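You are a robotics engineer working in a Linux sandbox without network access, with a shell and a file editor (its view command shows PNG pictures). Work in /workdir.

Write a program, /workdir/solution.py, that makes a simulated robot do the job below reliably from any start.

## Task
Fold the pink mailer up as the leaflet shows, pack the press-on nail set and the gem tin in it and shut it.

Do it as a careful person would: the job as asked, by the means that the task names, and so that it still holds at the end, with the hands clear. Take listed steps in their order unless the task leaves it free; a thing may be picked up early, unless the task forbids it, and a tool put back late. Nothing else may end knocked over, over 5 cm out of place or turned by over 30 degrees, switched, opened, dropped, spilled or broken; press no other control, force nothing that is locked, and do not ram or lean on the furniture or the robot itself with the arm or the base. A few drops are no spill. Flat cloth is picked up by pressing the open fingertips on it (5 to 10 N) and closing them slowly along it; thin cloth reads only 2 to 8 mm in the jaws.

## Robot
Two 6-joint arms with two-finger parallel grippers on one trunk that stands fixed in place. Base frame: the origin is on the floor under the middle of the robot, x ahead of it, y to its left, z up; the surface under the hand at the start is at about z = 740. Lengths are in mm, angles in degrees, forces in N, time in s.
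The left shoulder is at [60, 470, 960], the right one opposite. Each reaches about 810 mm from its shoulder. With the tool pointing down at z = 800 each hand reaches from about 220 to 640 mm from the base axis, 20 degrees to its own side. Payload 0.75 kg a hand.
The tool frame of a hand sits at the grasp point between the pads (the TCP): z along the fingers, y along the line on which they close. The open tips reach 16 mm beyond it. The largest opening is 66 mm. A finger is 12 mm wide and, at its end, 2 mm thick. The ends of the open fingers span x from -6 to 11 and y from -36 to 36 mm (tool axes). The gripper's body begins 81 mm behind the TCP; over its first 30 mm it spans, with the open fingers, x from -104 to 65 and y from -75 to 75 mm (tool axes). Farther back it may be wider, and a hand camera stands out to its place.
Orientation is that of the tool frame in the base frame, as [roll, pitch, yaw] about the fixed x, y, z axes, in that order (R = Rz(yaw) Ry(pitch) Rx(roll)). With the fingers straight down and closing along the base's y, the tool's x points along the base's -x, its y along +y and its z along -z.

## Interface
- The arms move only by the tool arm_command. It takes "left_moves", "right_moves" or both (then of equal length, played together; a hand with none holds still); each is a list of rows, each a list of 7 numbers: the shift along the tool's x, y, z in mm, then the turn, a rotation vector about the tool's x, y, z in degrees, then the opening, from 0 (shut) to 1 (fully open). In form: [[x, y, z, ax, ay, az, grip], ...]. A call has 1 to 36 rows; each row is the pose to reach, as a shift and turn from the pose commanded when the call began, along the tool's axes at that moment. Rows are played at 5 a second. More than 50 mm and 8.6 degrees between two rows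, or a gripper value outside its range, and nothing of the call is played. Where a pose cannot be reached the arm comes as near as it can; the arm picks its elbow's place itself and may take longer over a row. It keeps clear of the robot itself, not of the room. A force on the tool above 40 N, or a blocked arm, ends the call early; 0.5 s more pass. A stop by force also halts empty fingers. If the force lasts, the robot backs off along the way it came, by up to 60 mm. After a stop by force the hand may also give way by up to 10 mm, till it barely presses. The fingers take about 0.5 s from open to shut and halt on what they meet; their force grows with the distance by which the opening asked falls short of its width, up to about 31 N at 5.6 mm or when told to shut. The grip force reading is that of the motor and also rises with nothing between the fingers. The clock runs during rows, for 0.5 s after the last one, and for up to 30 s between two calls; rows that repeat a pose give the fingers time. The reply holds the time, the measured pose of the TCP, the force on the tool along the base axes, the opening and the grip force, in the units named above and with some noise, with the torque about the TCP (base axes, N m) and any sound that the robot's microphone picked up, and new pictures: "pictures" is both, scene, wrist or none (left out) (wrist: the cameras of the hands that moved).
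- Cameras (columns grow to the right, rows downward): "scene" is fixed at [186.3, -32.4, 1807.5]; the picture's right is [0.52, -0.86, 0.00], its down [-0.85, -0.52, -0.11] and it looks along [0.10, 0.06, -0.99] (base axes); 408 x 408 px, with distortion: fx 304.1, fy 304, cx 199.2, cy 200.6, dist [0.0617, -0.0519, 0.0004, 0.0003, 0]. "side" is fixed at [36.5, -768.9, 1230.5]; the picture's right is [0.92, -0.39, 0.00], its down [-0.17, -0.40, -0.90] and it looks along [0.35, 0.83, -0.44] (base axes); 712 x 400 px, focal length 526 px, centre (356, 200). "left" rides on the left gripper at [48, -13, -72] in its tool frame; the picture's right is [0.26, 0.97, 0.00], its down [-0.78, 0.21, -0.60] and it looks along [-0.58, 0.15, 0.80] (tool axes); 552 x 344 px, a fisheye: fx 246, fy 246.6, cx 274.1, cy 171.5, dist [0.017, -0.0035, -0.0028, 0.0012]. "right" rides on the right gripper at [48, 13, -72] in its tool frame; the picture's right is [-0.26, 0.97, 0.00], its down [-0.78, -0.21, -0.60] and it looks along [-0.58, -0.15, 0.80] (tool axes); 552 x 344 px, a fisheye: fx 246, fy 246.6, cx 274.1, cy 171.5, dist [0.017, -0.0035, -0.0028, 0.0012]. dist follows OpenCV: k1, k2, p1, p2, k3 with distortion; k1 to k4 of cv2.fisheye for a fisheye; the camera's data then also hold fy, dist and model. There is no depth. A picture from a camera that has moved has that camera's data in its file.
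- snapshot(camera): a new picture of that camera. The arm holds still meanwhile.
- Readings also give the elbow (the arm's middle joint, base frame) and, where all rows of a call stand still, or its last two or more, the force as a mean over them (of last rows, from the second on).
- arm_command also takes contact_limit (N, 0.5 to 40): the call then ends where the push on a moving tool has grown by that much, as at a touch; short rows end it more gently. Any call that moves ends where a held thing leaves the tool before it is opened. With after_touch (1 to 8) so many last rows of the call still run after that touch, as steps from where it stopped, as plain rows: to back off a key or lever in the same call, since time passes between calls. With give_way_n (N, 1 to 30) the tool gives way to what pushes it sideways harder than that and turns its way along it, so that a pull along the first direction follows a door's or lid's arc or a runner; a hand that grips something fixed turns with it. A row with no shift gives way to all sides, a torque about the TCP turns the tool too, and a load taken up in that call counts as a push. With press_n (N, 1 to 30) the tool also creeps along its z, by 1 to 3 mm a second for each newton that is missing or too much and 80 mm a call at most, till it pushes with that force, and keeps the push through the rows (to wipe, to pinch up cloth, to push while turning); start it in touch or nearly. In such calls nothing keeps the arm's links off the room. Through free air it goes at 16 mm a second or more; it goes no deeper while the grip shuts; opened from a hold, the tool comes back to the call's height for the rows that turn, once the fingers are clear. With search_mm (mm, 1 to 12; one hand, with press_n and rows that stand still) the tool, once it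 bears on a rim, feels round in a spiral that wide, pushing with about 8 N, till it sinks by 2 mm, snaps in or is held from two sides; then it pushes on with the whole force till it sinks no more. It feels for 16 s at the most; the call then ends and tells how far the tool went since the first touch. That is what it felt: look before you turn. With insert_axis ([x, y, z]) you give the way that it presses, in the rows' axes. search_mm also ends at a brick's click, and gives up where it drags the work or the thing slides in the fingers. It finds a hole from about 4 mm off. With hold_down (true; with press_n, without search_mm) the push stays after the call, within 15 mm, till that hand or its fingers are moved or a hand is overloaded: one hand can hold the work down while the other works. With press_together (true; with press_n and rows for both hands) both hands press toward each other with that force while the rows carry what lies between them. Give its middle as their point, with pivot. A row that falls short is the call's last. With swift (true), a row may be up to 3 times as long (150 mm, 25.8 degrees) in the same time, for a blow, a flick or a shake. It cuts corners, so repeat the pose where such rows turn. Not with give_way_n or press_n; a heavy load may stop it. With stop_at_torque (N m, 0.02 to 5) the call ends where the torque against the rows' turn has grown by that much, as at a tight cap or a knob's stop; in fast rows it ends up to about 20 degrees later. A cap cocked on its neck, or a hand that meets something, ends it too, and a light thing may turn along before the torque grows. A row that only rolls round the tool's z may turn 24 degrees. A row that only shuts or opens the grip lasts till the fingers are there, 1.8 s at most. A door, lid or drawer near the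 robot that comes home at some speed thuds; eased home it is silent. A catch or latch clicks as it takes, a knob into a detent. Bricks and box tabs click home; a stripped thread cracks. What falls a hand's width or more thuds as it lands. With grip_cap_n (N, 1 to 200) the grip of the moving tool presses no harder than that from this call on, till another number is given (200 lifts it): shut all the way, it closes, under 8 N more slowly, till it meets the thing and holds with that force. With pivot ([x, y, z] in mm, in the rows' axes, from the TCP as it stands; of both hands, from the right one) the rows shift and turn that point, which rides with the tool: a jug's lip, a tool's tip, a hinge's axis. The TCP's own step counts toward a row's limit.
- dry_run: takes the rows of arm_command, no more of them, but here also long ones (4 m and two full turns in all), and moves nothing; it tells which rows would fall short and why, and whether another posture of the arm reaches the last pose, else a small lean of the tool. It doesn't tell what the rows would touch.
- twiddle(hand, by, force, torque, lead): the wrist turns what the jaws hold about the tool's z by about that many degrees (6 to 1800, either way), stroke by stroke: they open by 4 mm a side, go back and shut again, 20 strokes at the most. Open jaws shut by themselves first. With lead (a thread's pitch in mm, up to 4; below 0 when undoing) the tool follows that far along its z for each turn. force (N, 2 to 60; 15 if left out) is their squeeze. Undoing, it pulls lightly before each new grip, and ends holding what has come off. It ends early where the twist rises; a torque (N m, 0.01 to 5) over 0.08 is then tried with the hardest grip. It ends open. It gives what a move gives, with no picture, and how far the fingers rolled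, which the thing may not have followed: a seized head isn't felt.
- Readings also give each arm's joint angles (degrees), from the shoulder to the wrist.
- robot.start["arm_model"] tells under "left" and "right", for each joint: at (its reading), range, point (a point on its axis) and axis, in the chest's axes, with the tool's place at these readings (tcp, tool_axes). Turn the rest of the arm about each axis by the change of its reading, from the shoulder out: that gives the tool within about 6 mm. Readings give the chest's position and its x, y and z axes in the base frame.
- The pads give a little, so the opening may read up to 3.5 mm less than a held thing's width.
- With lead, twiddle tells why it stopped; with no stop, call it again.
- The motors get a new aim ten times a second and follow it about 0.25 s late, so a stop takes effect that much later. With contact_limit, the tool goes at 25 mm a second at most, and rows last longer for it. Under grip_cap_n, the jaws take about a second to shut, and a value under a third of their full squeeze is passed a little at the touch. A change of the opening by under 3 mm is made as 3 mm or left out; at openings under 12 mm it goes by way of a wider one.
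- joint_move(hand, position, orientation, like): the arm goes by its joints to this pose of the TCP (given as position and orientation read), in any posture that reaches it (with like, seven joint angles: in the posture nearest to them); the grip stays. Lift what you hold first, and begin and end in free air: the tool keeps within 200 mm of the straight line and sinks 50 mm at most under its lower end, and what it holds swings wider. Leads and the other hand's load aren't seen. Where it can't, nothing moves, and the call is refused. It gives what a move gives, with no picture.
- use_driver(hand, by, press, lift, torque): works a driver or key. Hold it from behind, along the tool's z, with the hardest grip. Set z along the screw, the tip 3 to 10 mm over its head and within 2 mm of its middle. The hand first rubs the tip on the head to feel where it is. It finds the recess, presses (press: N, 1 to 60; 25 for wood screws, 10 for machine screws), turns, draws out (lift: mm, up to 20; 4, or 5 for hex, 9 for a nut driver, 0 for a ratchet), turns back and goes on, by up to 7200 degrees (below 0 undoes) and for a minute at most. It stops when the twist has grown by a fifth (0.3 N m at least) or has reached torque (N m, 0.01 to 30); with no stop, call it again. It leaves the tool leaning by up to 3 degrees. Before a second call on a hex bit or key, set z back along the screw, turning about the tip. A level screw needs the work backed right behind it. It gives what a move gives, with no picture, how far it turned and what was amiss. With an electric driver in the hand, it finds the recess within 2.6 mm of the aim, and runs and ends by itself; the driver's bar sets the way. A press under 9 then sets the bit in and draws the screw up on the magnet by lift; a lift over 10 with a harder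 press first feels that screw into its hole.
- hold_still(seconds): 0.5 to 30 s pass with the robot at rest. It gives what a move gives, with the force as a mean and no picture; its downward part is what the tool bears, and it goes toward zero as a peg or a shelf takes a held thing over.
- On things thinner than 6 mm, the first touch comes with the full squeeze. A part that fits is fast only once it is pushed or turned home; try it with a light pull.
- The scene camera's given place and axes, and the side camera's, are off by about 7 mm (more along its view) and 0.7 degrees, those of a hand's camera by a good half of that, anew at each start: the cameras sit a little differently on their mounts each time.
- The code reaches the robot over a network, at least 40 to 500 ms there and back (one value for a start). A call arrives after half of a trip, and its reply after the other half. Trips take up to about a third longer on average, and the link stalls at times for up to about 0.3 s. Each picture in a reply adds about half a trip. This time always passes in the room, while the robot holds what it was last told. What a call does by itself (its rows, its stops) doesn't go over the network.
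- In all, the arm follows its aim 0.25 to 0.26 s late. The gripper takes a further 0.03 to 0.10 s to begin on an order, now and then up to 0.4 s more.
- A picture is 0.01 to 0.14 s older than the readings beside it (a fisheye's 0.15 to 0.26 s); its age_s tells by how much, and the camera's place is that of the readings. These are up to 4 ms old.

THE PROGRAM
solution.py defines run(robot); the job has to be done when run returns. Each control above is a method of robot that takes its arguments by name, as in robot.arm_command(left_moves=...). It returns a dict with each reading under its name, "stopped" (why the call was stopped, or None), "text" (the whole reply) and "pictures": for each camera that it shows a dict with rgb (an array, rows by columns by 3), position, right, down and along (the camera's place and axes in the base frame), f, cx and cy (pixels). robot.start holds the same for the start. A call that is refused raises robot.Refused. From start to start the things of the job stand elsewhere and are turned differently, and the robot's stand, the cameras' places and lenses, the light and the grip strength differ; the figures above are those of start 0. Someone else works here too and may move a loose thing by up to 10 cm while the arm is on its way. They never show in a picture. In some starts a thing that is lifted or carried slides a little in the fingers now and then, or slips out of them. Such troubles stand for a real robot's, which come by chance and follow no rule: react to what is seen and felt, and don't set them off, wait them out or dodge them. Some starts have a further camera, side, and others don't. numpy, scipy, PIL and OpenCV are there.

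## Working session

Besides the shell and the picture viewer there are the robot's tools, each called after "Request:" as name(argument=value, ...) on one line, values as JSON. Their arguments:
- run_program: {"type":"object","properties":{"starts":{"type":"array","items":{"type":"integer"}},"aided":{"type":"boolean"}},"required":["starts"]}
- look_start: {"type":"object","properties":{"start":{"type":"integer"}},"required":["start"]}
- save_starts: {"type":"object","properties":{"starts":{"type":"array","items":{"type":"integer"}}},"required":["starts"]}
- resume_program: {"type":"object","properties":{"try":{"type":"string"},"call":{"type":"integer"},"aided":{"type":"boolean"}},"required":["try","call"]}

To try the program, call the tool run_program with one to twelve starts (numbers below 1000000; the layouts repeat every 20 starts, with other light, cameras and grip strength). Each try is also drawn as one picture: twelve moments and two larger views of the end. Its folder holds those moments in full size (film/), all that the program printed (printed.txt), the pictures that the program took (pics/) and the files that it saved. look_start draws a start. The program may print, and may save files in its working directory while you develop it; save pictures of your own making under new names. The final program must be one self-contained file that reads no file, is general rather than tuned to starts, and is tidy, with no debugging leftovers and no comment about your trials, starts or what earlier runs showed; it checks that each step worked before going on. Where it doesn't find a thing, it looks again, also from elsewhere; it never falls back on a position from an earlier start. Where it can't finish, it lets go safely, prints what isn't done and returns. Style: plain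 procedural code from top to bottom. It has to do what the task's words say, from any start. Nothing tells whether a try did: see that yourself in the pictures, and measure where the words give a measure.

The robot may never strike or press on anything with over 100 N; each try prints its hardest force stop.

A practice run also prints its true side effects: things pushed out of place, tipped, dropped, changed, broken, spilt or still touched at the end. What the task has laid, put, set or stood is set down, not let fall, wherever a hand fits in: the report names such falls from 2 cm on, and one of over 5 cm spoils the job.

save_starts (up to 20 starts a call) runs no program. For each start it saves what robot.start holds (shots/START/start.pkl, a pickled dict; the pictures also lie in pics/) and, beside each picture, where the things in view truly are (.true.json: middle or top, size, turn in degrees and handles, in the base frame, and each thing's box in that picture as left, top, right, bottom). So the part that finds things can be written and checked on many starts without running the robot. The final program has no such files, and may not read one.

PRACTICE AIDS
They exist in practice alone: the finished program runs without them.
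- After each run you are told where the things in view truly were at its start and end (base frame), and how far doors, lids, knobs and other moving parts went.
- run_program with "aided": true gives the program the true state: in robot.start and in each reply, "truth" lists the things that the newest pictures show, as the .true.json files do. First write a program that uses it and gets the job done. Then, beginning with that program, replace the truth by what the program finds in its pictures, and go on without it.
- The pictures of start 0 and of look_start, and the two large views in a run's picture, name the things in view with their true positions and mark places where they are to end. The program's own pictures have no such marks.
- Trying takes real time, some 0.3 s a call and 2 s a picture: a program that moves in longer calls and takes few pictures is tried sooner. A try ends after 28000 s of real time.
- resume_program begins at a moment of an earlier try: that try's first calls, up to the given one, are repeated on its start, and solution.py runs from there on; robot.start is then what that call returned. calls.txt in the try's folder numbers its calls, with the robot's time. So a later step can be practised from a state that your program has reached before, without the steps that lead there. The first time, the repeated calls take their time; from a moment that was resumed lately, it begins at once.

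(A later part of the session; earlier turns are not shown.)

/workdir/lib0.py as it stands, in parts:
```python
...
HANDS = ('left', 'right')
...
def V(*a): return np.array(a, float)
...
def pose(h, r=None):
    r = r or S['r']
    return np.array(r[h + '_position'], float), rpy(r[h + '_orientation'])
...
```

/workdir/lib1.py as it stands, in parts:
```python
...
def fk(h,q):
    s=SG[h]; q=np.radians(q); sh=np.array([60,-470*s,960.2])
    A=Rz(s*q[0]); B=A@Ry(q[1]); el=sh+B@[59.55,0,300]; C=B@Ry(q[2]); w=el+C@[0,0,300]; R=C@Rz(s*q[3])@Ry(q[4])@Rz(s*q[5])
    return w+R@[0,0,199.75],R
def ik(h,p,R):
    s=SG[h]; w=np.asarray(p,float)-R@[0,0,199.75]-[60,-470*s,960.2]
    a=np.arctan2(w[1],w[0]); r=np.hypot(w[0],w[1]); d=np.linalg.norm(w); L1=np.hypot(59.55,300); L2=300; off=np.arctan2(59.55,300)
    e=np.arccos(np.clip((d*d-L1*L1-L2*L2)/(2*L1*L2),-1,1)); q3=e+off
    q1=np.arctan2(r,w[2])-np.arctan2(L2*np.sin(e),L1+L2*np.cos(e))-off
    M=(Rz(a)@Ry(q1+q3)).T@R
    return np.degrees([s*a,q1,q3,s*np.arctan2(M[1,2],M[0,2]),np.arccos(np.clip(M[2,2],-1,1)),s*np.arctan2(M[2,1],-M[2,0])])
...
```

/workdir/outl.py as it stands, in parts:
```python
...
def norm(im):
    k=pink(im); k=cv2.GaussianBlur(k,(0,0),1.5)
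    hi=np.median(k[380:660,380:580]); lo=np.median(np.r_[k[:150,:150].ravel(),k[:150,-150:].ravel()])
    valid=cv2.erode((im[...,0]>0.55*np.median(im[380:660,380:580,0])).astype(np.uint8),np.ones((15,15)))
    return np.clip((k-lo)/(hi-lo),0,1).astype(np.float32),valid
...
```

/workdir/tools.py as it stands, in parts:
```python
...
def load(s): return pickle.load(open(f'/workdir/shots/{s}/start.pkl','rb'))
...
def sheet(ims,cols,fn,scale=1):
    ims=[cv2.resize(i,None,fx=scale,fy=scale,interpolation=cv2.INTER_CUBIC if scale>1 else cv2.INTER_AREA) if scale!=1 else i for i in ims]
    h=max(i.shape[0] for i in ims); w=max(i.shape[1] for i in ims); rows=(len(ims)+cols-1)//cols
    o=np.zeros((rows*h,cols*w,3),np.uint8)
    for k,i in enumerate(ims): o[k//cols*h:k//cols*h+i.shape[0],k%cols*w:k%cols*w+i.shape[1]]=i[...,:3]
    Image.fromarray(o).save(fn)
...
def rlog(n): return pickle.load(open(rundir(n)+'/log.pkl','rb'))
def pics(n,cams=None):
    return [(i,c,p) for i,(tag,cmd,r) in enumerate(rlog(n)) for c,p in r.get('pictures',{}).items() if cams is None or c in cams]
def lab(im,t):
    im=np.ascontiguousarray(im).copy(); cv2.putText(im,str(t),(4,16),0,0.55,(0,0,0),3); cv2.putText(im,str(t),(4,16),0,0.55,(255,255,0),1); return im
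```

View /workdir/v/a.png

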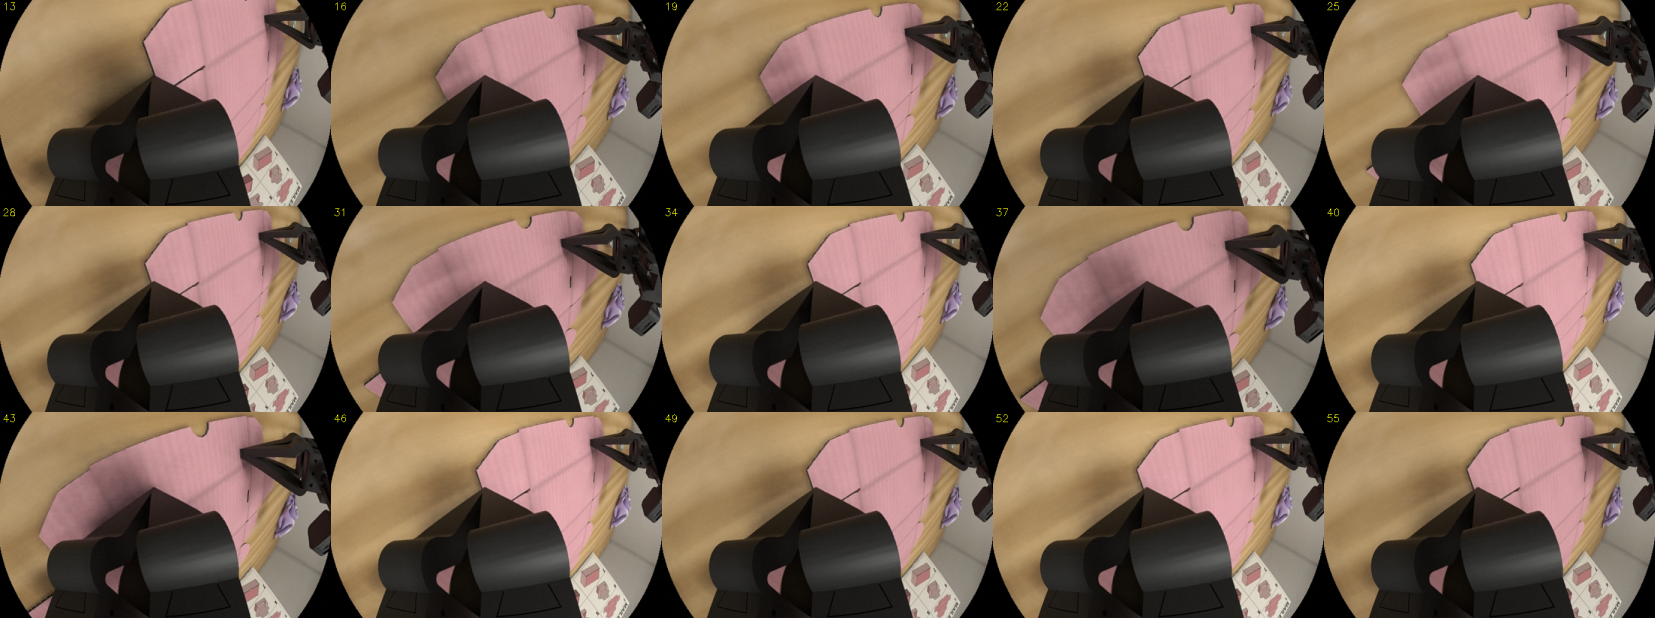

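```bash
cd /workdir; cat > stiff.py <<'E'
from tools import *; import kin
from lib0 import *
np.set_printoptions(precision=2,suppress=True,linewidth=200)
D=[]
for n in (4,5,6):
    L=rlog(n)
    for i,(tag,cmd,r) in enumerate(L):
        if tag not in('arm_command','hold_still'): continue
        for h in HANDS:
            qc=kin.ik(h,cmd[h][0],cmd[h][1])[0]; q=kin.ik(h,*pose(h,r))[0]
            p,R,pts,ax=kin.fk(h,q); F=V(*r[h+'_force']); T=V(*r[h+'_ft_torque'])
            tau=np.array([ax[j]@(T+np.cross((p-pts[j])/1000,F)) for j in range(6)])
            D.append((n,i,h,np.delete(qc-q,2),tau,np.delete(q,2)))
for h in HANDS:
    E=np.array([d[3] for d in D if d[2]==h]); T=np.array([d[4] for d in D if d[2]==h])
    for j in range(6):
        a=np.polyfit(E[:,j],T[:,j],1); print(h,j,'kp Nm/rad',-a[0]*57.3,'off',round(a[1],3),'res',round(np.std(T[:,j]-np.polyval(a,E[:,j])),3),'err sd',E[:,j].std().round(2))
prev=None
for d in D:
    if d[2]=='right' and (d[0]==4 or (d[0]==6 and d[1]>14)):
        print(d[0],d[1],'e',d[3],'tau',d[4],'dq',(d[5]-prev).round(0) if prev is not None else ''); prev=d[5]
E
python3 stiff.py
```

```text
left 0 kp Nm/rad 30.425352992146834 off -0.013 res 0.339 err sd 0.14
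left 1 kp Nm/rad 260.893290825029 off 0.19 res 1.168 err sd 0.56
left 2 kp Nm/rad 126.75402831393309 off 0.199 res 0.661 err sd 0.41
left 3 kp Nm/rad -3.0151942262299194 off 0.106 res 0.126 err sd 0.4
left 4 kp Nm/rad 40.86682419211992 off 0.281 res 0.559 err sd 0.26
left 5 kp Nm/rad -0.3138819219516755 off 0.071 res 0.041 err sd 0.45
right 0 kp Nm/rad 70.54937434179418 off -0.192 res 0.587 err sd 1.01
right 1 kp Nm/rad 129.64230645304525 off -0.392 res 1.083 err sd 0.81
right 2 kp Nm/rad 219.05794071515652 off 1.259 res 1.156 err sd 0.43
right 3 kp Nm/rad 11.70198970565702 off -0.117 res 0.492 err sd 0.39
right 4 kp Nm/rad 152.99879125256442 off -0.234 res 1.067 err sd 0.41
right 5 kp Nm/rad 6.163516903472533 off -0.014 res 0.085 err sd 0.52
4 1 e [-0.04 -0.63  0.33  0.07 -0.05 -0.16] tau [-0.39 -0.04 -3.06 -0.21 -2.   -0.04] dq 
4 2 e [-0.12  0.17  0.04  0.36 -0.34 -0.25] tau [-0.39  0.81  3.14 -0.11  2.01 -0.04] dq [ 11.  22. -21.  -0.  -2.  11.]
4 4 e [ 0.21  0.17 -0.01  0.35 -0.31  0.09] tau [ 0.01  0.79  3.16 -0.02  2.11 -0.09] dq [ 2.  6. -7.  0.  1.  2.]
4 6 e [ 0.19  0.    0.3   0.33 -0.23 -0.12] tau [ 0.19 -0.18  0.32 -0.    0.42  0.01] dq [ 0.  0. -0.  0. -0.  0.]
4 7 e [ 0.18 -0.01  0.32  0.33 -0.24 -0.14] tau [-0.3  -0.36  0.68 -0.17  0.75 -0.01] dq [ 0.  0. -0. -0.  0.  0.]
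4 10 e [ 0.45  0.42 -0.08  0.24  0.04  0.46] tau [-0.39 -0.14  1.05 -0.17  0.94 -0.11] dq [-1. -2.  3.  0. -2. 89.]
4 12 e [ 0.45  0.22  0.01  0.36 -0.38  0.02] tau [-0.86  1.23  3.35 -0.35  2.01 -0.1 ] dq [-0.  0. -0. -0.  0.  0.]
4 14 e [ 0.39  0.09  0.29  0.21 -0.49  0.11] tau [ 0.03  0.6   3.26 -0.01  2.23  0.06] dq [ 0.  0. -0.  0.  0. -0.]
4 17 e [ 0.36  0.15  0.18  0.49  0.07 -0.22] tau [-0.4  -1.52 -1.53 -0.15 -0.46 -0.04] dq [ 0. -0.  0. -0. -1.  0.]
6 17 e [ 0.31  0.05 -0.26 -0.58  0.06  0.76] tau [ 0.35  1.07  2.28 -0.48  0.53 -0.05] dq [ -11.   -5.   40.   72.  -39. -174.]
6 20 e [-0.35 -0.76  0.67 -0.19  0.18 -0.01] tau [-0.58  0.66 -2.05  0.38 -1.03 -0.  ] dq [ -4.  -1.   5.   5.   1. -10.]
6 23 e [ 0.38  0.42 -0.3   0.   -0.01  0.29] tau [ 0.    0.    2.09 -0.4   0.68 -0.02] dq [ 6.  1. -7. -9. -2. 15.]
6 26 e [-0.32 -0.97  0.91  0.05  0.03 -0.32] tau [-0.43  0.9  -2.04  0.4  -1.03  0.02] dq [ -6.  -0.   7.   8.   2. -15.]
6 29 e [ 0.42  0.49 -0.17  0.42 -0.29 -0.02] tau [ 0.09 -0.25  2.24 -0.42  0.85 -0.02] dq [  8.   2. -10. -10.  -2.  18.]
6 32 e [-0.38 -0.7   0.77  0.69  0.05 -0.82] tau [-0.35  1.24 -1.76  0.4  -1.01  0.07] dq [ -8.  -2.  10.   9.   2. -17.]
6 35 e [ 0.3   0.66 -0.56 -0.52  0.1   0.52] tau [ 0.38 -1.08  1.23 -0.18  0.85  0.03] dq [  9.   5. -12.  -7.  -3.  16.]
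6 38 e [-0.5  -0.53  0.52  0.58  0.4  -0.89] tau [-0.1   1.03 -1.68  0.36 -0.85  0.04] dq [ -9.  -5.  12.   7.   3. -16.]
6 41 e [ 0.19  0.5   0.04  1.24  0.1  -1.26] tau [ 0.41 -1.25  1.48 -0.25  0.98 -0.  ] dq [  9.   7. -13.  -6.  -3.  15.]
6 44 e [-0.5  -0.81  0.73  0.12  0.3  -0.46] tau [-0.59  0.74 -1.95  0.36 -1.07  0.01] dq [ -9.  -7.  13.   6.   3. -16.]
6 47 e [-0.37 -0.49  0.44  0.04  0.22 -0.39] tau [-0.62  0.79 -0.82  0.18 -0.73  0.05] dq [-0. -0.  0.  0.  0. -0.]
6 50 e [-0.35 -0.33  0.42  0.02  0.19 -0.36] tau [-0.09  0.59 -0.46  0.07 -0.34 -0.02] dq [-0. -0.  0.  0.  0. -0.]
6 53 e [-0.33 -0.25  0.45  0.14  0.21 -0.45] tau [-0.05  0.74  0.07  0.02 -0.2   0.04] dq [-0. -0. -0. -0. -0.  0.]
```

```bash
cd /workdir; cat >> stiff.py <<'E'
print()
for d in D:
    if (d[0]==5 and d[2]=='right') or (d[0]==6 and d[1]<14): print(d[0],d[1],d[2][0],'e',d[3],'tau',d[4])
E
python3 stiff.py | tail -38
```

```text
5 2 r e [-0.18  0.17  0.52  0.09 -0.25 -0.22] tau [ 0.48 -1.69 -1.05  0.43  0.15  0.04]
5 3 r e [ 0.02  0.29  0.8   0.54 -0.65 -0.54] tau [-0.02 -0.98  0.    0.04  0.39  0.04]
5 4 r e [ 0.1   1.13  0.52  0.75 -0.9  -1.12] tau [-0.25 -4.46  0.53 -0.11  1.53  0.26]
5 7 r e [ 2.43  1.21 -0.19  0.31 -0.82  0.14] tau [-2.34 -4.14  2.68 -1.05  2.33  0.14]
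5 10 r e [ 2.19 -0.89  0.13 -0.03  0.22  0.88] tau [-3.25  1.67  0.44 -0.99 -1.18 -0.11]
5 13 r e [ 2.2  -1.19  0.01  0.58  0.34  0.29] tau [-3.46  2.56  1.11 -1.23 -1.02 -0.13]
5 16 r e [ 2.65 -0.95 -0.35  0.68  0.05  0.29] tau [-3.68  2.71  2.76 -1.6  -0.17 -0.02]
5 19 r e [-0.11 -0.87  0.65 -0.02 -0.2  -0.32] tau [-1.11  0.83 -2.48  0.22 -1.99  0.01]
5 21 r e [-0.54  0.37  0.68  0.01 -0.01 -0.25] tau [ 0.12 -1.27 -0.9   0.36  0.06  0.04]
5 22 r e [-0.13  1.36 -0.52 -0.04 -0.91 -0.94] tau [ 0.53 -4.95  1.93 -0.55  2.86  0.33]
5 25 r e [ 2.58  1.07 -0.02 -0.32 -0.19  0.14] tau [-2.73 -3.31  0.92 -0.84  0.93 -0.1 ]
5 28 r e [ 2.32 -1.08  0.64  0.24  0.23  0.06] tau [-3.32  1.8  -0.21 -0.47 -1.98 -0.07]
5 31 r e [ 2.52 -1.21  0.3   0.08  0.35  0.51] tau [-4.69  2.15 -0.47 -0.43 -2.61  0.05]
5 34 r e [ 3.   -0.93 -0.07  0.01  0.27  0.61] tau [-4.85  2.19  0.94 -1.   -2.18  0.09]
5 37 r e [-0.33 -1.12  0.5  -0.85  0.13  0.15] tau [-0.88  1.1  -1.6   0.59 -1.59  0.13]
5 39 r e [ 0.06  0.44 -0.22 -0.22  0.08  0.13] tau [ 0.06  0.74  3.14  0.01  1.96 -0.08]
5 40 r e [ 0.01  1.51  0.08 -0.14 -1.41  0.19] tau [ 0.27 -5.16  2.02  0.35  3.22 -0.2 ]
5 43 r e [ 2.12  1.46 -0.22  0.26 -1.65  1.06] tau [-3.08 -4.67  3.74 -0.95  4.24 -0.35]
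5 46 r e [ 0.3  -0.72  0.41 -0.17 -0.4   0.37] tau [-0.16  1.65  1.49 -0.06  0.39 -0.03]
5 49 r e [ 0.26 -1.18 -0.19 -0.    0.03  0.18] tau [-0.58  3.19  1.69 -0.17 -0.02 -0.04]
5 52 r e [ 0.39 -1.29 -0.08  0.1  -0.1   0.42] tau [-0.1   2.29  0.76 -0.11 -0.41 -0.12]
5 55 r e [-0.04 -1.11  0.63  0.06 -0.03 -0.3 ] tau [ 0.41  0.02 -3.13  0.19 -2.19  0.1 ]
6 1 l e [ 0.07  0.57  0.63  1.06 -0.57 -1.23] tau [-0.02 -1.64 -1.42  0.18 -0.36  0.08]
6 1 r e [ 0.39  0.29 -0.35  0.05 -0.05  0.15] tau [ 0.1   0.05  2.18 -0.23  1.66  0.04]
6 2 l e [ 0.17  1.05  0.29  0.3  -0.7  -0.27] tau [ 0.23 -4.4   0.51  0.13  1.3   0.08]
6 2 r e [ 0.26  1.11  0.04  0.63 -0.6  -0.93] tau [-0.26 -3.04  1.83 -0.12  2.38  0.07]
6 3 l e [ 0.32  1.31 -0.49 -0.12  0.17 -0.29] tau [-0.2  -3.71  1.52  0.08  1.82  0.15]
6 3 r e [-1.27  0.34  1.39  0.02 -0.45 -0.61] tau [ 1.28 -4.37 -4.26  0.81 -1.27 -0.04]
6 6 l e [ 0.23 -1.2  -0.14 -0.09  0.41  0.35] tau [-0.3   2.12  0.22 -0.12 -0.54 -0.03]
6 6 r e [-0.21 -1.33  0.86 -0.1  -0.28  0.28] tau [-0.13  0.8  -2.32  0.14 -1.83 -0.08]
6 8 l e [ 0.3  -0.74  0.71  0.68 -0.77 -0.14] tau [-0.57  0.81 -2.15 -0.05 -1.29 -0.07]
6 8 r e [-0.18 -0.47  0.83  0.88  0.11 -0.4 ] tau [-0.44  0.88 -1.79  0.36 -1.03  0.04]
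6 9 l e [ 0.34  1.34  0.23  1.17 -0.5  -1.1 ] tau [-0.22 -6.16 -1.27  0.17  0.52  0.07]
6 9 r e [-0.2  -0.29  0.48  0.22  0.14 -0.21] tau [-0.22  0.3  -2.29  0.48 -0.85  0.01]
6 11 l e [ 0.31  1.3   0.29  1.26 -0.49 -1.31] tau [-0.61 -5.34 -0.98  0.07  0.46  0.05]
6 11 r e [-0.17  1.19 -0.22  1.22 -0.13 -1.26] tau [ 0.15 -2.82  2.14 -0.5   1.25 -0.  ]
6 12 l e [ 0.38  1.32  0.25  1.04 -0.39 -1.13] tau [-0.66 -4.89 -0.64  0.19  0.44  0.19]
6 12 r e [ 2.31  1.25 -0.59  0.4  -0.1   0.31] tau [-2.63 -3.23  3.49 -0.99  0.5  -0.13]
```

```bash
cd /workdir; cat > lib0.py <<'E'
import numpy as np, cv2, pickle, time, os
from scipy.spatial.transform import Rotation as Rot
np.set_printoptions(precision=1, suppress=True, linewidth=200)
S = {}
HANDS = ('left', 'right')
SG = {'right': 1, 'left': -1}
KP = np.array([85, 265, 227, 78, 60, 15.])
FRIC = np.array([0.3, 0.6, 0.45, 0.25, 0.25, 0.3])
SAG = np.array([0, -0.25, 0.15, 0, 0, 0])
def log(*a):
    with open('log.txt', 'a') as f: print(*a, file=f)
def rpy(o): return Rot.from_euler('xyz', o, degrees=True).as_matrix()
def rv(v): return Rot.from_rotvec(np.asarray(v, float), degrees=True).as_matrix()
def torv(R): return Rot.from_matrix(R).as_rotvec(degrees=True)
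def V(*a): return np.array(a, float)
def unit(v): return np.asarray(v, float) / np.linalg.norm(v)
def cs(a): return np.cos(np.radians(a)), np.sin(np.radians(a))
def Ry(a): c, s = cs(a); return np.array([[c, 0, s], [0, 1, 0], [-s, 0, c]])
def Rz(a): c, s = cs(a); return np.array([[c, -s, 0], [s, c, 0], [0, 0, 1]])
def Rx(a): c, s = cs(a); return np.array([[1, 0, 0], [0, c, -s], [0, s, c]])
DOWN = Ry(180)
def tilted(az, tilt, spin=0):
    c, s = cs(az)
    return rv(tilt * V(s, -c, 0)) @ Rz(spin) @ DOWN
def chain(h, q):
    s = SG[h]; sh = V(60, -470 * s, 960.2)
    A = Rz(s * q[0]); B = A @ Ry(q[1]); el = sh + B @ [59.55, 0, 300]; C = B @ Ry(q[2]); w = el + C @ [0, 0, 300]; D = C @ Rz(s * q[3]); R = D @ Ry(q[4]) @ Rz(s * q[5])
    return w + R @ [0, 0, 199.75], R, np.array([sh, sh, el, w, w, w]), np.array([[0, 0, s], A[:, 1], A[:, 1], s * C[:, 2], D[:, 1], s * R[:, 2]])
def fk(h, q): return chain(h, q)[:2]
def ik(h, p, R):
    s = SG[h]; w = p - R @ [0, 0, 199.75] - [60, -470 * s, 960.2]
    a = np.degrees(np.arctan2(w[1], w[0])); L1 = np.hypot(59.55, 300); off = np.arctan2(59.55, 300)
    e = np.arccos(np.clip((w @ w - L1 * L1 - 300 ** 2) / (600 * L1), -1, 1)); q3 = np.degrees(e + off)
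    q1 = np.degrees(np.arctan2(np.hypot(w[0], w[1]), w[2]) - np.arctan2(300 * np.sin(e), L1 + 300 * np.cos(e)) - off)
    M = (Rz(a) @ Ry(q1 + q3)).T @ R
    return np.r_[s * a, q1, q3, np.degrees([s * np.arctan2(M[1, 2], M[0, 2]), np.arccos(np.clip(M[2, 2], -1, 1)), s * np.arctan2(M[2, 1], -M[2, 0])])]
CAL={'right':(V(-0.03,0,0,1.78,-3.27,1.72),V(.34,.74,-.78),V(-5.8,-5.5,4.8)),'left':(V(-0.2,-0.3,-0.31,1.33,0.57,-0.34),V(-.43,.22,.02),V(-.3,.5,1))}
C0=V(350,0,740)
def true_of(h,q):
    dq,br,bt=CAL[h]; p,R=fk(h,q+dq); B=rv(br); return B@(p-C0)+C0+bt,B@R
def joints_for(h,p,R):
    dq,br,bt=CAL[h]; B=rv(br); return ik(h,B.T@(p-C0-bt)+C0,B.T@R)-dq
def pose(h, r=None):
    r = r or S['r']
    return np.array(r[h + '_position'], float), rpy(r[h + '_orientation'])
def init(robot, state=None):
    S['robot'] = robot; S['r'] = robot.start; S['n'] = 0; S['T'] = {}
    S['cmd'] = {h: pose(h) for h in HANDS}
    S['aim'] = {}
    for h in HANDS:
        p, R = true_of(h, ik(h, *pose(h))); S['aim'][h] = dict(p=p + R @ V(4, 0, 16), R=R, g=min(1, robot.start[h + '_opening'] / 66), f=0, F=np.zeros(3))
    S['lag'] = {h: np.zeros(6) for h in HANDS}; S['q'] = {h: ik(h, *pose(h)) for h in HANDS}
    if state:
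        import glob
        d = pickle.load(open(glob.glob('/workdir/runs/%03d_*/log.pkl' % state[0])[0], 'rb'))
        S.update([e[1] for e in d if e[1]['n'] == state[1]][-1])
    S['log'] = []; note(robot.start); keep('start', robot.start)
def keep(tag, r):
    import copy
    S['log'].append((tag, copy.deepcopy({k: v for k, v in S.items() if k not in ('log', 'robot', 'r')}), {**{k: v for k, v in S['r'].items() if k != 'pictures'}, **r}))
def note(r):
    for t in r.get('truth', []) or []: S['T'][t['name']] = t
def call(name, **kw):
    r = getattr(S['robot'], name)(**kw); S['n'] += 1
    if 'left_position' in r: S['r'] = r
    note(r); keep(name, r)
    return r
def setM(x,y,a): S['M']=(Rz(a),V(x,y,740))
def W(p, R, g, f=0, F=(0, 0, 0), n=None):
    """tip of finger f (-1, 0, 1) at p in the mailer frame, pushing with F"""
    MR, Mt = S['M']; R = MR @ R
    return dict(p=MR @ V(*p) + Mt - R @ V(0, f * g * 33, 0), R=R, g=g, f=f, F=MR @ V(*F), n=n)
def steps(h, wps, step, astep):
    a = S['aim'][h]; out = []
    for b in wps:
        v = torv(a['R'].T @ b['R'])
        k = b['n'] or max(1, int(np.ceil(max(np.linalg.norm(b['p'] - a['p']) / step, np.linalg.norm(v) / astep, np.linalg.norm(b['F'] - a['F']) / 3))))
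        for u in np.arange(1, k + 1) / k:
            out.append(dict(b, R=a['R'] @ rv(v * u), **{key: a[key] + (b[key] - a[key]) * u for key in ('p', 'F', 'g')}))
        a = b
    return out
def command(h, a):
    q = joints_for(h, a['p'] - a['R'] @ V(4, 0, 16), a['R'])
    if q[4] < 12 or q[2] < 30 or abs(q[5]) > 170 or abs(q[3]) > 170 or q[1] > 68: log('WARN', S['n'], h, q)
    S['lag'][h] = np.clip(S['lag'][h] + (q - S['q'][h]) / 0.4, -1, 1); S['q'][h] = q; S['aim'][h] = a
    p, R, pts, ax = chain(h, q); at = p + R @ V(4, a['f'] * a['g'] * 33, 16)
    tau = np.sum(ax * np.cross((at - pts) / 1000, a['F']), 1)
    return fk(h, q + S['lag'][h] * FRIC + SAG + np.degrees(tau / KP))
def go(left=None, right=None, step=30, astep=6, pictures='none', **kw):
    seq = {h: steps(h, w, step, astep) for h, w in (('left', left), ('right', right)) if w}
    n = max(len(s) for s in seq.values())
    seq = {h: s + [s[-1]] * (n - len(s)) for h, s in seq.items()}
    for i in range(0, n, 36):
        args = {}
        for h, s in seq.items():
            p0, R0 = S['cmd'][h]; rows = []
            for a in s[i:i + 36]:
                p, R = command(h, a); rows.append([float(x) for x in np.r_[R0.T @ (p - p0), torv(R0.T @ R), np.clip(a['g'], 0, 1)]])
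            args[h + '_moves'] = rows; S['cmd'][h] = (p, R)
        r = call('arm_command', pictures=pictures if i + 36 >= n else 'none', **args, **kw)
        short = [l for l in r['text'].split('\n') if 'out of reach' in l]
        if r['stopped'] or short:
            log('STOPPED', S['n'], r['stopped'], short)
            for h in seq:
                S['cmd'][h] = pose(h); S['q'][h] = ik(h, *pose(h)); p, R = true_of(h, S['q'][h]); S['aim'][h] = dict(S['aim'][h], p=p + R @ V(4, 0, 16), R=R, F=np.zeros(3))
            break
    return r
def snap(c): return call('snapshot', camera=c)
def dump(): pickle.dump(S['log'], open('log.pkl', 'wb'))
def tip(h,f=None):
    f = S['aim'][h]['f'] if f is None else f
    MR,Mt=S['M']; p,R=true_of(h,ik(h,*pose(h))); return MR.T@(p+R@V(4,f*S['r'][h+'_opening']/2,16)-Mt)
def miss(h):
    p,R=true_of(h,ik(h,*pose(h))); return S['M'][0].T@(p+R@V(4,0,16)-S['aim'][h]['p'])
def angles():
    ks=['front wall','back wall','lid','tuck flap']+[a+' '+b for a in ('left','right') for b in ('outer wall','wall top','inner wall','front ear','back ear','lid wing')]
    return ' '.join('%s=%.0f'%(''.join(w[0] for w in k.split()),S['T']['pink mailer '+k]['now']) for k in ks if 'pink mailer '+k in S['T'] and abs(S['T']['pink mailer '+k]['now'])>1.5)
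def fm(v): return '('+' '.join('%.0f'%x for x in v)+')'
def st(tag='',hands=HANDS):
    r=S['r']; m=S['T'].get('pink mailer',{})
    log(S['n'],tag,*[h[0].upper()+fm(tip(h))+'e'+fm(miss(h))+'F'+fm(S['M'][0].T@r[h+'_force']) for h in hands],'|',angles(),'|',fm(m.get('centre',[])),m.get('yaw'),m.get('tilt') or '',*[l for l in r['text'].split('\n') if 'sound' in l or 'hear' in l])
def look(*cams):
    for c in cams or ('side','scene'): snap(c)
def sync():
    look('scene'); m=S['T']['pink mailer']; setM(m['centre'][0],m['centre'][1],m['yaw']+90)
E
cat > e5.py <<'E'
def run(robot):
    init(robot); setM(347,48,8.2)
    RL=tilted(-90,20,0); RR=tilted(90,20,0)
    go(left=[W((20,75,40),RL,0)],right=[W((20,-75,40),RR,0)]); st('above')
    go(left=[W((20,75,3),RL,0,F=(0,0,-4))],right=[W((20,-75,3),RR,0,F=(0,0,-4))],step=15); st('press')
    setM(375,0,0)
    go(left=[W((20,75,3),RL,0,F=(1,-2,-4))],right=[W((20,-75,3),RR,0,F=(1,-2,-4))],step=8); look(); st('dragged')
    go(left=[W((20,75,40),RL,0)],right=[W((20,-75,40),RR,0)],step=15); sync(); st('up')
    R=tilted(90,40)
    go(left=[W((-75,70,40),tilted(-90,30),0)],right=[W((-75,-150,40),R,1,-1)]); st('above')
    go(left=[W((-75,70,3),tilted(-90,30),0,F=(0,0,-10))],step=15); sync(); st('hold')
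    go(right=[W((-75,-145,0),R,1,-1,F=(0,0,-2))],step=10); st('down')
    go(right=[W((-75,-133,0),R,1,-1,F=(0,4,-2))],step=4); look('right'); st('push')
    def arc(a,r,F=0): c,s=cs(a); return W((-75,-85-r*c,1.5+r*s),R,1,-1,F=(0,F*c,-F*s))
    go(right=[arc(15,48,3),arc(30,48,3)],step=4); look('side','right'); st('arc30')
    go(right=[arc(45,48,3)],step=4); look('side','right'); st('arc45')
    go(right=[W((-75,-105,25),R,1,-1)],step=4); look('side','right'); st('in')
    for a in (60,90,120,150,175):
        go(right=[arc(b,30) for b in range(45,a,15)]+[arc(a,30)],step=8); look('side','right'); st('to %d'%a)
        go(right=[arc(b,30) for b in range(a,20,-15)],step=12); look('side','right'); st('back')
    for i in range(2):
        call('hold_still',seconds=15); look('side','right'); st('wait')
    dump()
E
cat lib0.py e5.py > solution.py
```

```text
(no output)
```

Request:
run_program(starts=[18], aided=true)

```text
start 18: the program ran to its end; ended at 97 s after 58 calls; force stops 0; side effects: order box front is still touched; picture: runs/007_start18/film.png
truly, at the start (base frame, mm): pink mailer middle [347.0, 48.0, 741.0], turned -82.0 degrees; press-on nail set middle [299.0, -318.0, 748.0], turned -120.0 degrees; pink mailer inside top [351.0, 49.0, 743.0], turned -82.0 degrees; gem tin middle [313.0, 308.0, 748.0], turned -62.0 degrees; pink mailer right inner wall middle [373.0, -133.0, 741.0], turned to -0.0 degrees (shut 90.0, open 0.0); pink mailer right wall top middle [369.0, -101.0, 741.0], turned to -0.0 degrees (shut 90.0, open 0.0); pink mailer right outer wall middle [364.0, -69.0, 741.0], turned to -0.0 degrees (shut 90.0, open 0.0); pink mailer right front ear middle [284.0, -70.0, 741.0], turned to -0.0 degrees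 (shut 90.0, open 0.0); pink mailer right back ear middle [441.0, -47.0, 741.0], turned to 0.0 degrees (shut 90.0, open 0.0); pink mailer left wall top middle [325.0, 197.0, 741.0], turned to -0.0 degrees (shut 90.0, open 0.0); pink mailer left inner wall middle [321.0, 229.0, 741.0], turned to -0.0 degrees (shut 90.0, open 0.0); pink mailer left outer wall middle [330.0, 165.0, 741.0], turned to -0.0 degrees (shut 90.0, open 0.0); pink mailer left back ear middle [410.0, 166.0, 741.0], turned to 0.0 degrees (shut 90.0, open 0.0); pink mailer right lid wing middle [520.0, -26.0, 741.0], turned to 0.0 degrees (shut 90.0, open 0.0); pink mailer left front ear middle [253.0, 143.0, 741.0], turned to -0.0 degrees (shut 90.0, open 0.0); pink mailer left lid wing middle [492.0, 169.0, 741.0], turned to 0.0 degrees (shut 90.0, open 0.0)
truly, at the end (base frame, mm): pink mailer middle [373.0, 1.0, 742.0], turned -86.0 degrees; press-on nail set middle [299.0, -318.0, 748.0], turned -120.0 degrees; pink mailer inside top [377.0, 1.0, 743.0], turned -86.0 degrees; gem tin middle [313.0, 308.0, 748.0], turned -62.0 degrees; pink mailer left front ear middle [287.0, 103.0, 742.0], turned to 0.0 degrees (shut 90.0, open 0.0); pink mailer right front ear middle [300.0, -111.0, 742.0], turned to 0.6 degrees (shut 90.0, open 0.0); pink mailer left outer wall middle [365.0, 119.0, 742.0], turned to 0.0 degrees (shut 90.0, open 0.0); pink mailer front wall middle [292.0, -4.0, 742.0], turned to -0.0 degrees (shut 90.0, open 0.0); pink mailer right outer wall middle [380.0, -117.0, 742.0], turned to -0.0 degrees (shut 90.0, open 0.0); pink mailer left wall top middle [363.0, 151.0, 742.0], turned to -0.0 degrees (shut 90.0, open 0.0); pink mailer right wall top middle [382.0, -150.0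, 742.0], turned to -0.0 degrees (shut 90.0, open 0.0); pink mailer right inner wall middle [384.0, -182.0, 742.0], turned to -0.0 degrees (shut 90.0, open 0.0); pink mailer left inner wall middle [361.0, 183.0, 742.0], turned to -0.0 degrees (shut 90.0, open 0.0); pink mailer left back ear middle [445.0, 113.0, 742.0], turned to 0.0 degrees (shut 90.0, open 0.0); pink mailer right back ear middle [459.0, -101.0, 742.0], turned to 0.0 degrees (shut 90.0, open 0.0); pink mailer back wall middle [454.0, 6.0, 742.0], turned to -0.0 degrees (shut 90.0, open 0.0)
truly, parts that move: pink mailer right inner wall turns from 90 (shut) to 0 (open) degrees: -0 at the start, -0 to -0 on the way, -0 at the end; pink mailer right wall top turns from 90 (shut) to 0 (open) degrees: -0 at the start, -0 to -0 on the way, -0 at the end; pink mailer right outer wall turns from 90 (shut) to 0 (open) degrees: -0 at the start, -0 to -0 on the way, -0 at the end; pink mailer right front ear turns from 90 (shut) to 0 (open) degrees: -0 at the start, -0 to 0.7 on the way, 0.6 at the end; pink mailer right back ear turns from 90 (shut) to 0 (open) degrees: 0 at the start, 0 to 0 on the way, 0 at the end; pink mailer left wall top turns from 90 (shut) to 0 (open) degrees: -0 at the start, -0 to -0 on the way, -0 at the end; pink mailer left inner wall turns from 90 (shut) to 0 (open) degrees: -0 at the start, -0 to -0 on the way, -0 at the end; pink mailer left outer wall turns from 90 (shut) to 0 (open) degrees: -0 at the start, -0 to -0 on the way, 0 at the end
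```

```bash
cd /workdir; cut -c1-220 runs/007*/log.txt;  python3 -c "
from tools import *
P=pics(7,['right'])[1:]
sheet([lab(p['rgb'],i) for i,c,p in P],5,'v/a.png',.5)
"
```

```text
1 above L(20 77 40)e(0 2 0)F(1 -1 3) R(21 -74 39)e(1 1 -1)F(-7 -7 3) |  | (347 48 741) -82.0 
2 press L(19 78 5)e(-1 3 2)F(-3 6 15) R(21 -72 6)e(1 3 3)F(-3 -5 10) |  | (347 48 741) -82.0 
5 dragged L(20 76 6)e(0 1 3)F(-7 8 9) R(20 -74 6)e(0 1 3)F(4 8 1) |  | (371 7 741) -86.0 
7 up L(28 67 37)e(-0 -1 -3)F(1 -1 -6) R(18 -88 35)e(-0 -6 -5)F(4 3 -5) |  | (371 6 742) -86.0 
8 above L(-75 71 40)e(0 1 0)F(5 -7 -4) R(-74 -151 42)e(0 -1 2)F(6 5 -5) |  | (371 6 742) -86.0 
10 hold L(-75 76 5)e(0 4 2)F(-6 11 21) R(-75 -149 42)e(-0 -1 2)F(5 6 -4) |  | (371 4 742) -86.0 
11 down L(-74 76 5)e(1 4 2)F(-7 13 20) R(-72 -147 4)e(4 -2 4)F(-6 -10 16) |  | (372 3 742) -86.0 
13 push L(-74 75 5)e(1 3 2)F(-6 13 22) R(-67 -136 4)e(8 -3 4)F(-5 -13 13) |  | (372 3 742) -86.0 
16 arc30 L(-74 75 5)e(1 3 2)F(-5 12 20) R(-75 -123 27)e(-1 3 2)F(1 -1 -6) |  | (372 3 742) -86.0 
19 arc45 L(-74 75 5)e(1 3 2)F(-6 11 20) R(-76 -116 35)e(-2 3 -1)F(0 -1 -6) |  | (372 3 742) -86.0 
22 in L(-74 75 5)e(1 3 2)F(-6 11 20) R(-73 -105 26)e(2 -0 1)F(-5 -4 4) |  | (372 3 742) -86.0 
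25 to 60 L(-74 75 5)e(1 3 2)F(-5 11 19) R(-73 -100 27)e(2 -0 -0)F(-3 -3 -1) |  | (372 3 742) -86.0 
28 back L(-74 74 5)e(1 2 2)F(-5 10 20) R(-74 -112 18)e(1 -1 2)F(1 1 4) |  | (372 2 742) -86.0 
31 to 90 L(-74 74 5)e(1 2 2)F(-4 9 20) R(-72 -85 34)e(3 0 3)F(-4 -5 3) |  | (372 2 742) -86.0 
34 back L(-74 74 5)e(1 2 2)F(-4 9 18) R(-75 -110 18)e(-0 1 1)F(0 2 3) |  | (372 2 742) -86.0 
37 to 120 L(-74 74 5)e(1 2 2)F(-4 8 19) R(-74 -70 28)e(1 0 1)F(-5 -6 2) |  | (372 2 742) -86.0 
40 back L(-74 74 5)e(1 2 2)F(-4 8 18) R(-75 -110 18)e(0 1 1)F(1 2 4) |  | (372 2 742) -86.0 
43 to 150 L(-74 74 5)e(1 2 2)F(-3 9 19) R(-74 -60 19)e(1 -0 2)F(-5 -6 4) |  | (372 2 742) -86.0 
46 back L(-74 74 5)e(1 2 2)F(-4 9 18) R(-74 -111 18)e(1 0 1)F(0 1 3) |  | (372 2 742) -86.0 
49 to 175 L(-74 73 5)e(1 1 2)F(-2 8 18) R(-72 -54 8)e(3 1 4)F(-5 -7 8) |  | (372 2 742) -86.0 
52 back L(-74 73 5)e(1 1 2)F(-3 8 18) R(-75 -112 16)e(-0 0 2)F(1 2 4) |  | (372 2 742) -86.0 
55 wait L(-74 73 5)e(1 1 2)F(-3 8 17) R(-76 -113 14)e(-1 -1 -0)F(0 -1 2) |  | (373 1 742) -86.0 
58 wait L(-73 73 5)e(1 1 2)F(-3 7 17) R(-77 -114 13)e(-2 -2 -2)F(0 0 2) |  | (373 1 742) -86.0 
```

View /workdir/v/a.png

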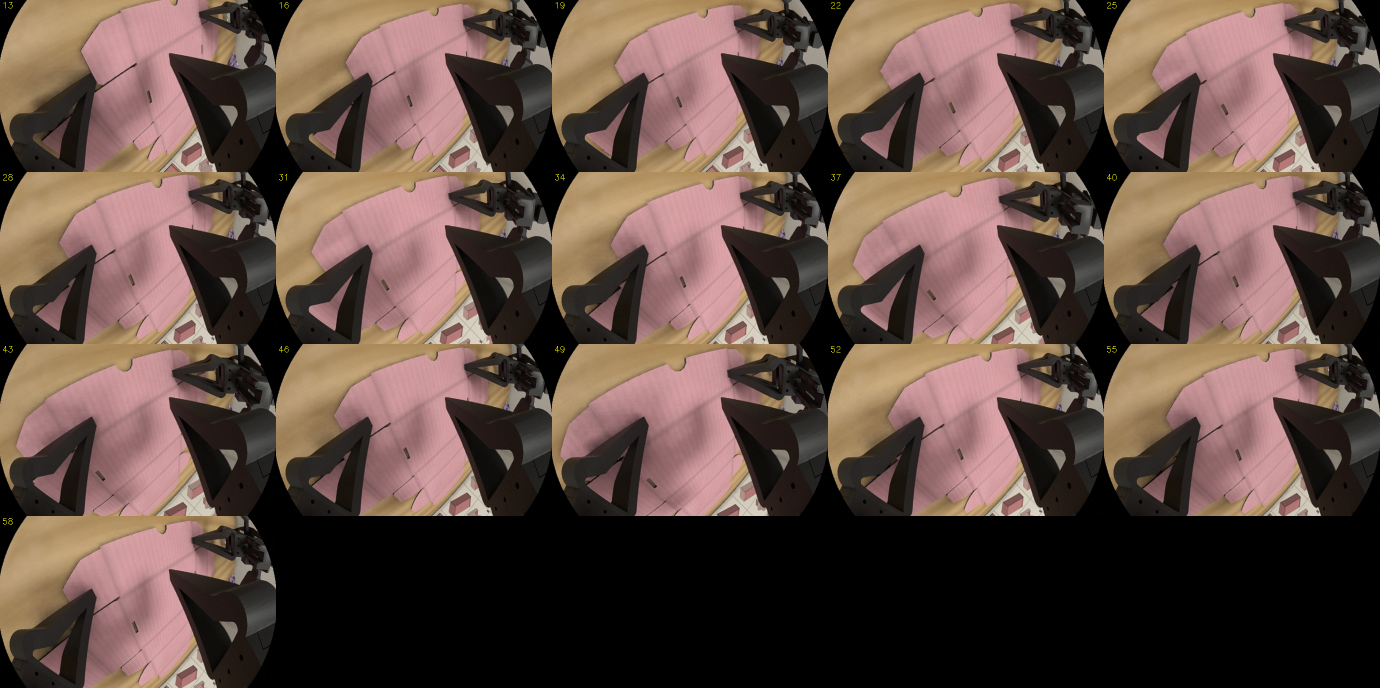

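```bash
cd /workdir; sed -i 's/V(4, 0, 16)/V(4, 0, 18)/g; s/, 16)$/, 18)/; s/V(4,0,16)/V(4,0,18)/; s#/2,16)#/2,18)#' lib0.py; grep -n "16)" lib0.py; cat > e6.py <<'E'
def run(robot):
    init(robot); setM(347,48,8.2)
    RL=tilted(-90,20,0); RR=tilted(90,20,0)
    go(left=[W((20,75,40),RL,0)],right=[W((20,-75,40),RR,0)])
    go(left=[W((20,75,3),RL,0,F=(0,0,-4))],right=[W((20,-75,3),RR,0,F=(0,0,-4))],step=15)
    setM(375,0,0)
    go(left=[W((20,75,3),RL,0,F=(1,-2,-4))],right=[W((20,-75,3),RR,0,F=(1,-2,-4))],step=8)
    go(left=[W((20,75,40),RL,0)],right=[W((20,-75,40),RR,0)],step=15); sync()
    go(left=[W((-75,70,40),tilted(-90,30),0)],right=[W((-75,-150,40),tilted(90,40),1,-1)])
    go(left=[W((-75,70,3),tilted(-90,30),0,F=(0,0,-12))],step=15); sync(); st('hold')
    for t,F,x in ((40,4,-75),(40,8,-75),(20,4,-75),(55,4,-75),(30,6,-85)):
        R=tilted(90,t); sync(); log('trial',t,F,x)
        go(right=[W((x,-148,20),R,1,-1),W((x,-148,1),R,1,-1,F=(0,0,-2))],step=10); st('down',['right'])
        go(right=[W((x,-134,1),R,1,-1,F=(0,0,-2)),W((x,-134,1),R,1,-1,F=(0,F,-1),n=3)],step=4); look('right'); st('push',['right'])
        for z in (2,5,10,20):
            go(right=[W((x,-85-np.sqrt(49**2-z*z),z),R,1,-1,F=(0,F,0),n=4)]); look('right'); st('z%d'%z,['right'])
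        go(right=[W((x,-150,25),R,1,-1)])
    dump()
E
cat lib0.py e6.py > solution.py
```

```text
(no output)
```

Request:
run_program(starts=[18], aided=true)

```text
start 18: the program ran to its end; ended at 95 s after 73 calls; force stops 0; side effects: order box front is still touched; picture: runs/008_start18/film.png
truly, at the start (base frame, mm): pink mailer middle [347.0, 48.0, 741.0], turned -82.0 degrees; press-on nail set middle [299.0, -318.0, 748.0], turned -120.0 degrees; pink mailer inside top [351.0, 49.0, 743.0], turned -82.0 degrees; gem tin middle [313.0, 308.0, 748.0], turned -62.0 degrees; pink mailer right inner wall middle [373.0, -133.0, 741.0], turned to -0.0 degrees (shut 90.0, open 0.0); pink mailer right wall top middle [369.0, -101.0, 741.0], turned to -0.0 degrees (shut 90.0, open 0.0); pink mailer right outer wall middle [364.0, -69.0, 741.0], turned to -0.0 degrees (shut 90.0, open 0.0); pink mailer right front ear middle [284.0, -70.0, 741.0], turned to -0.0 degrees (shut 90.0, open 0.0); pink mailer right back ear middle [441.0, -47.0, 741.0], turned to 0.0 degrees (shut 90.0, open 0.0); pink mailer left wall top middle [325.0, 197.0, 741.0], turned to -0.0 degrees (shut 90.0, open 0.0); pink mailer left inner wall middle [321.0, 229.0, 741.0], turned to -0.0 degrees (shut 90.0, open 0.0); pink mailer left outer wall middle [330.0, 165.0, 741.0], turned to -0.0 degrees (shut 90.0, open 0.0); pink mailer left back ear middle [410.0, 166.0, 741.0], turned to 0.0 degrees (shut 90.0, open 0.0); pink mailer right lid wing middle [520.0, -26.0, 741.0], turned to 0.0 degrees (shut 90.0, open 0.0); pink mailer left front ear middle [253.0, 143.0, 741.0], turned to -0.0 degrees (shut 90.0, open 0.0); pink mailer left lid wing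 middle [492.0, 169.0, 741.0], turned to 0.0 degrees (shut 90.0, open 0.0)
truly, at the end (base frame, mm): pink mailer middle [370.0, 3.0, 742.0], turned -86.0 degrees; press-on nail set middle [299.0, -318.0, 748.0], turned -120.0 degrees; pink mailer inside top [374.0, 3.0, 743.0], turned -86.0 degrees; gem tin middle [313.0, 308.0, 748.0], turned -62.0 degrees; pink mailer left front ear middle [284.0, 105.0, 742.0], turned to 0.3 degrees (shut 90.0, open 0.0); pink mailer right front ear middle [297.0, -109.0, 747.0], turned to 12.9 degrees (shut 90.0, open 0.0); pink mailer left outer wall middle [362.0, 121.0, 742.0], turned to 0.3 degrees (shut 90.0, open 0.0); pink mailer front wall middle [289.0, -2.0, 742.0], turned to -0.0 degrees (shut 90.0, open 0.0); pink mailer right outer wall middle [377.0, -115.0, 742.0], turned to -0.0 degrees (shut 90.0, open 0.0); pink mailer left wall top middle [360.0, 154.0, 742.0], turned to -0.0 degrees (shut 90.0, open 0.0); pink mailer right wall top middle [380.0, -147.0, 742.0], turned to -0.0 degrees (shut 90.0, open 0.0); pink mailer right inner wall middle [382.0, -179.0, 742.0], turned to -0.0 degrees (shut 90.0, open 0.0); pink mailer left inner wall middle [358.0, 186.0, 742.0], turned to -0.0 degrees (shut 90.0, open 0.0); pink mailer left back ear middle [443.0, 115.0, 742.0], turned to 0.3 degrees (shut 90.0, open 0.0); pink mailer right back ear middle [456.0, -99.0, 742.0], turned to 0.0 degrees (shut 90.0, open 0.0); pink mailer back wall middle [451.0, 8.0, 742.0], turned to -0.0 degrees (shut 90.0, open 0.0)
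truly, parts that move: pink mailer right inner wall turns from 90 (shut) to 0 (open) degrees: -0 at the start, -0 to -0 on the way, -0 at the end; pink mailer right wall top turns from 90 (shut) to 0 (open) degrees: -0 at the start, -0 to -0 on the way, -0 at the end; pink mailer right outer wall turns from 90 (shut) to 0 (open) degrees: -0 at the start, -0 to -0 on the way, -0 at the end; pink mailer right front ear turns from 90 (shut) to 0 (open) degrees: -0 at the start, -0 to 33.6 on the way, 12.9 at the end; pink mailer right back ear turns from 90 (shut) to 0 (open) degrees: 0 at the start, 0 to 0 on the way, 0 at the end; pink mailer left wall top turns from 90 (shut) to 0 (open) degrees: -0 at the start, -0 to -0 on the way, -0 at the end; pink mailer left inner wall turns from 90 (shut) to 0 (open) degrees: -0 at the start, -0 to -0 on the way, -0 at the end; pink mailer left outer wall turns from 90 (shut) to 0 (open) degrees: -0 at the start, -0 to 0.3 on the way, 0.3 at the end
```

```bash
cd /workdir; cut -c1-120 runs/008*/log.txt;  python3 -c "
from tools import *
P=pics(8,['right'])[1:]
sheet([lab(cv2.resize(p['rgb'][95:195,135:265],None,fx=2,fy=2,interpolation=cv2.INTER_CUBIC),i) for i,c,p in P],5,'v/a.png',1)
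"
```

```text
8 hold L(-77 79 3)e(-1 6 0)F(-6 11 21) R(-77 -148 42)e(-1 -1 2)F(6 6 -4) |  | (369 5 742) -86.0 
trial 40 4 -75
10 down R(-77 -150 3)e(-2 -2 2)F(-10 -9 16) |  | (369 5 742) -86.0 
12 push R(-73 -133 3)e(2 1 2)F(-5 -7 3) |  | (369 5 742) -86.0 
14 z2 R(-73 -133 3)e(2 1 1)F(-3 -7 0) |  | (369 5 742) -86.0 
16 z5 R(-76 -129 6)e(-1 5 2)F(-0 -1 -6) |  | (369 5 742) -86.0 
18 z10 R(-75 -126 14)e(-0 7 4)F(1 1 -6) |  | (369 5 742) -86.0 
20 z20 R(-76 -124 24)e(-1 6 4)F(-0 -2 -7) |  | (369 5 742) -86.0 
trial 40 8 -75
23 down R(-73 -149 3)e(2 -1 2)F(-8 -7 12) |  | (369 4 742) -86.0 
25 push R(-72 -133 3)e(3 1 2)F(-7 -13 4) |  | (369 4 742) -86.0 
27 z2 R(-72 -133 3)e(3 1 1)F(-1 -11 -0) |  | (369 4 742) -86.0 
29 z5 R(-75 -130 7)e(0 4 2)F(0 -1 -6) |  | (369 4 742) -86.0 
31 z10 R(-79 -119 18)e(-5 14 8)F(1 1 -7) |  | (369 4 742) -86.0 
33 z20 R(-80 -118 26)e(-6 12 7)F(0 -1 -6) |  | (370 4 742) -86.0 
trial 20 4 -75
36 down R(-75 -148 2)e(-0 0 1)F(-5 -5 7) |  | (370 4 742) -86.0 
38 push R(-76 -133 3)e(-1 1 2)F(-4 -8 4) |  | (370 4 742) -86.0 
40 z2 R(-75 -132 3)e(-1 2 1)F(-2 -5 2) |  | (370 4 742) -86.0 
42 z5 R(-75 -132 4)e(-0 2 -1)F(4 0 -6) | rfe=2 | (370 4 742) -86.0 
44 z10 R(-74 -132 10)e(0 1 -0)F(3 -0 -6) | rfe=9 | (370 4 742) -86.0 
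46 z20 R(-75 -124 22)e(-1 6 2)F(0 -1 -6) |  | (370 4 742) -86.0 
trial 55 4 -75
49 down R(-76 -147 4)e(-0 1 2)F(-7 -5 11) |  | (370 4 742) -86.0 
51 push R(-72 -132 4)e(4 2 3)F(-5 -8 7) |  | (370 4 742) -86.0 
53 z2 R(-72 -132 3)e(3 2 2)F(0 -6 0) |  | (370 4 742) -86.0 
55 z5 R(-72 -132 6)e(3 2 1)F(5 -3 -7) | rfe=2 | (370 4 742) -86.0 
57 z10 R(-72 -132 11)e(3 1 1)F(3 -2 -8) | rfe=8 | (370 4 742) -86.0 
59 z20 R(-71 -128 23)e(3 1 3)F(3 -2 -7) | rfe=22 | (370 4 742) -86.0 
trial 30 6 -85
62 down R(-85 -147 3)e(-0 1 2)F(-7 -7 12) | rfe=6 | (370 4 742) -86.0 
64 push R(-85 -129 4)e(-0 5 3)F(-4 -7 5) | rfe=11 | (370 4 742) -86.0 
66 z2 R(-86 -127 4)e(-1 7 2)F(-1 -2 -0) | rfe=13 | (370 4 742) -86.0 
68 z5 R(-86 -126 8)e(-2 8 3)F(4 1 -7) | rfe=19 | (370 4 742) -86.0 
70 z10 R(-86 -125 14)e(-2 7 4)F(2 -1 -7) | rfe=24 | (370 3 742) -86.0 
72 z20 R(-87 -123 24)e(-3 6 4)F(-1 -2 -8) | rfe=34 | (370 3 742) -86.0 
```

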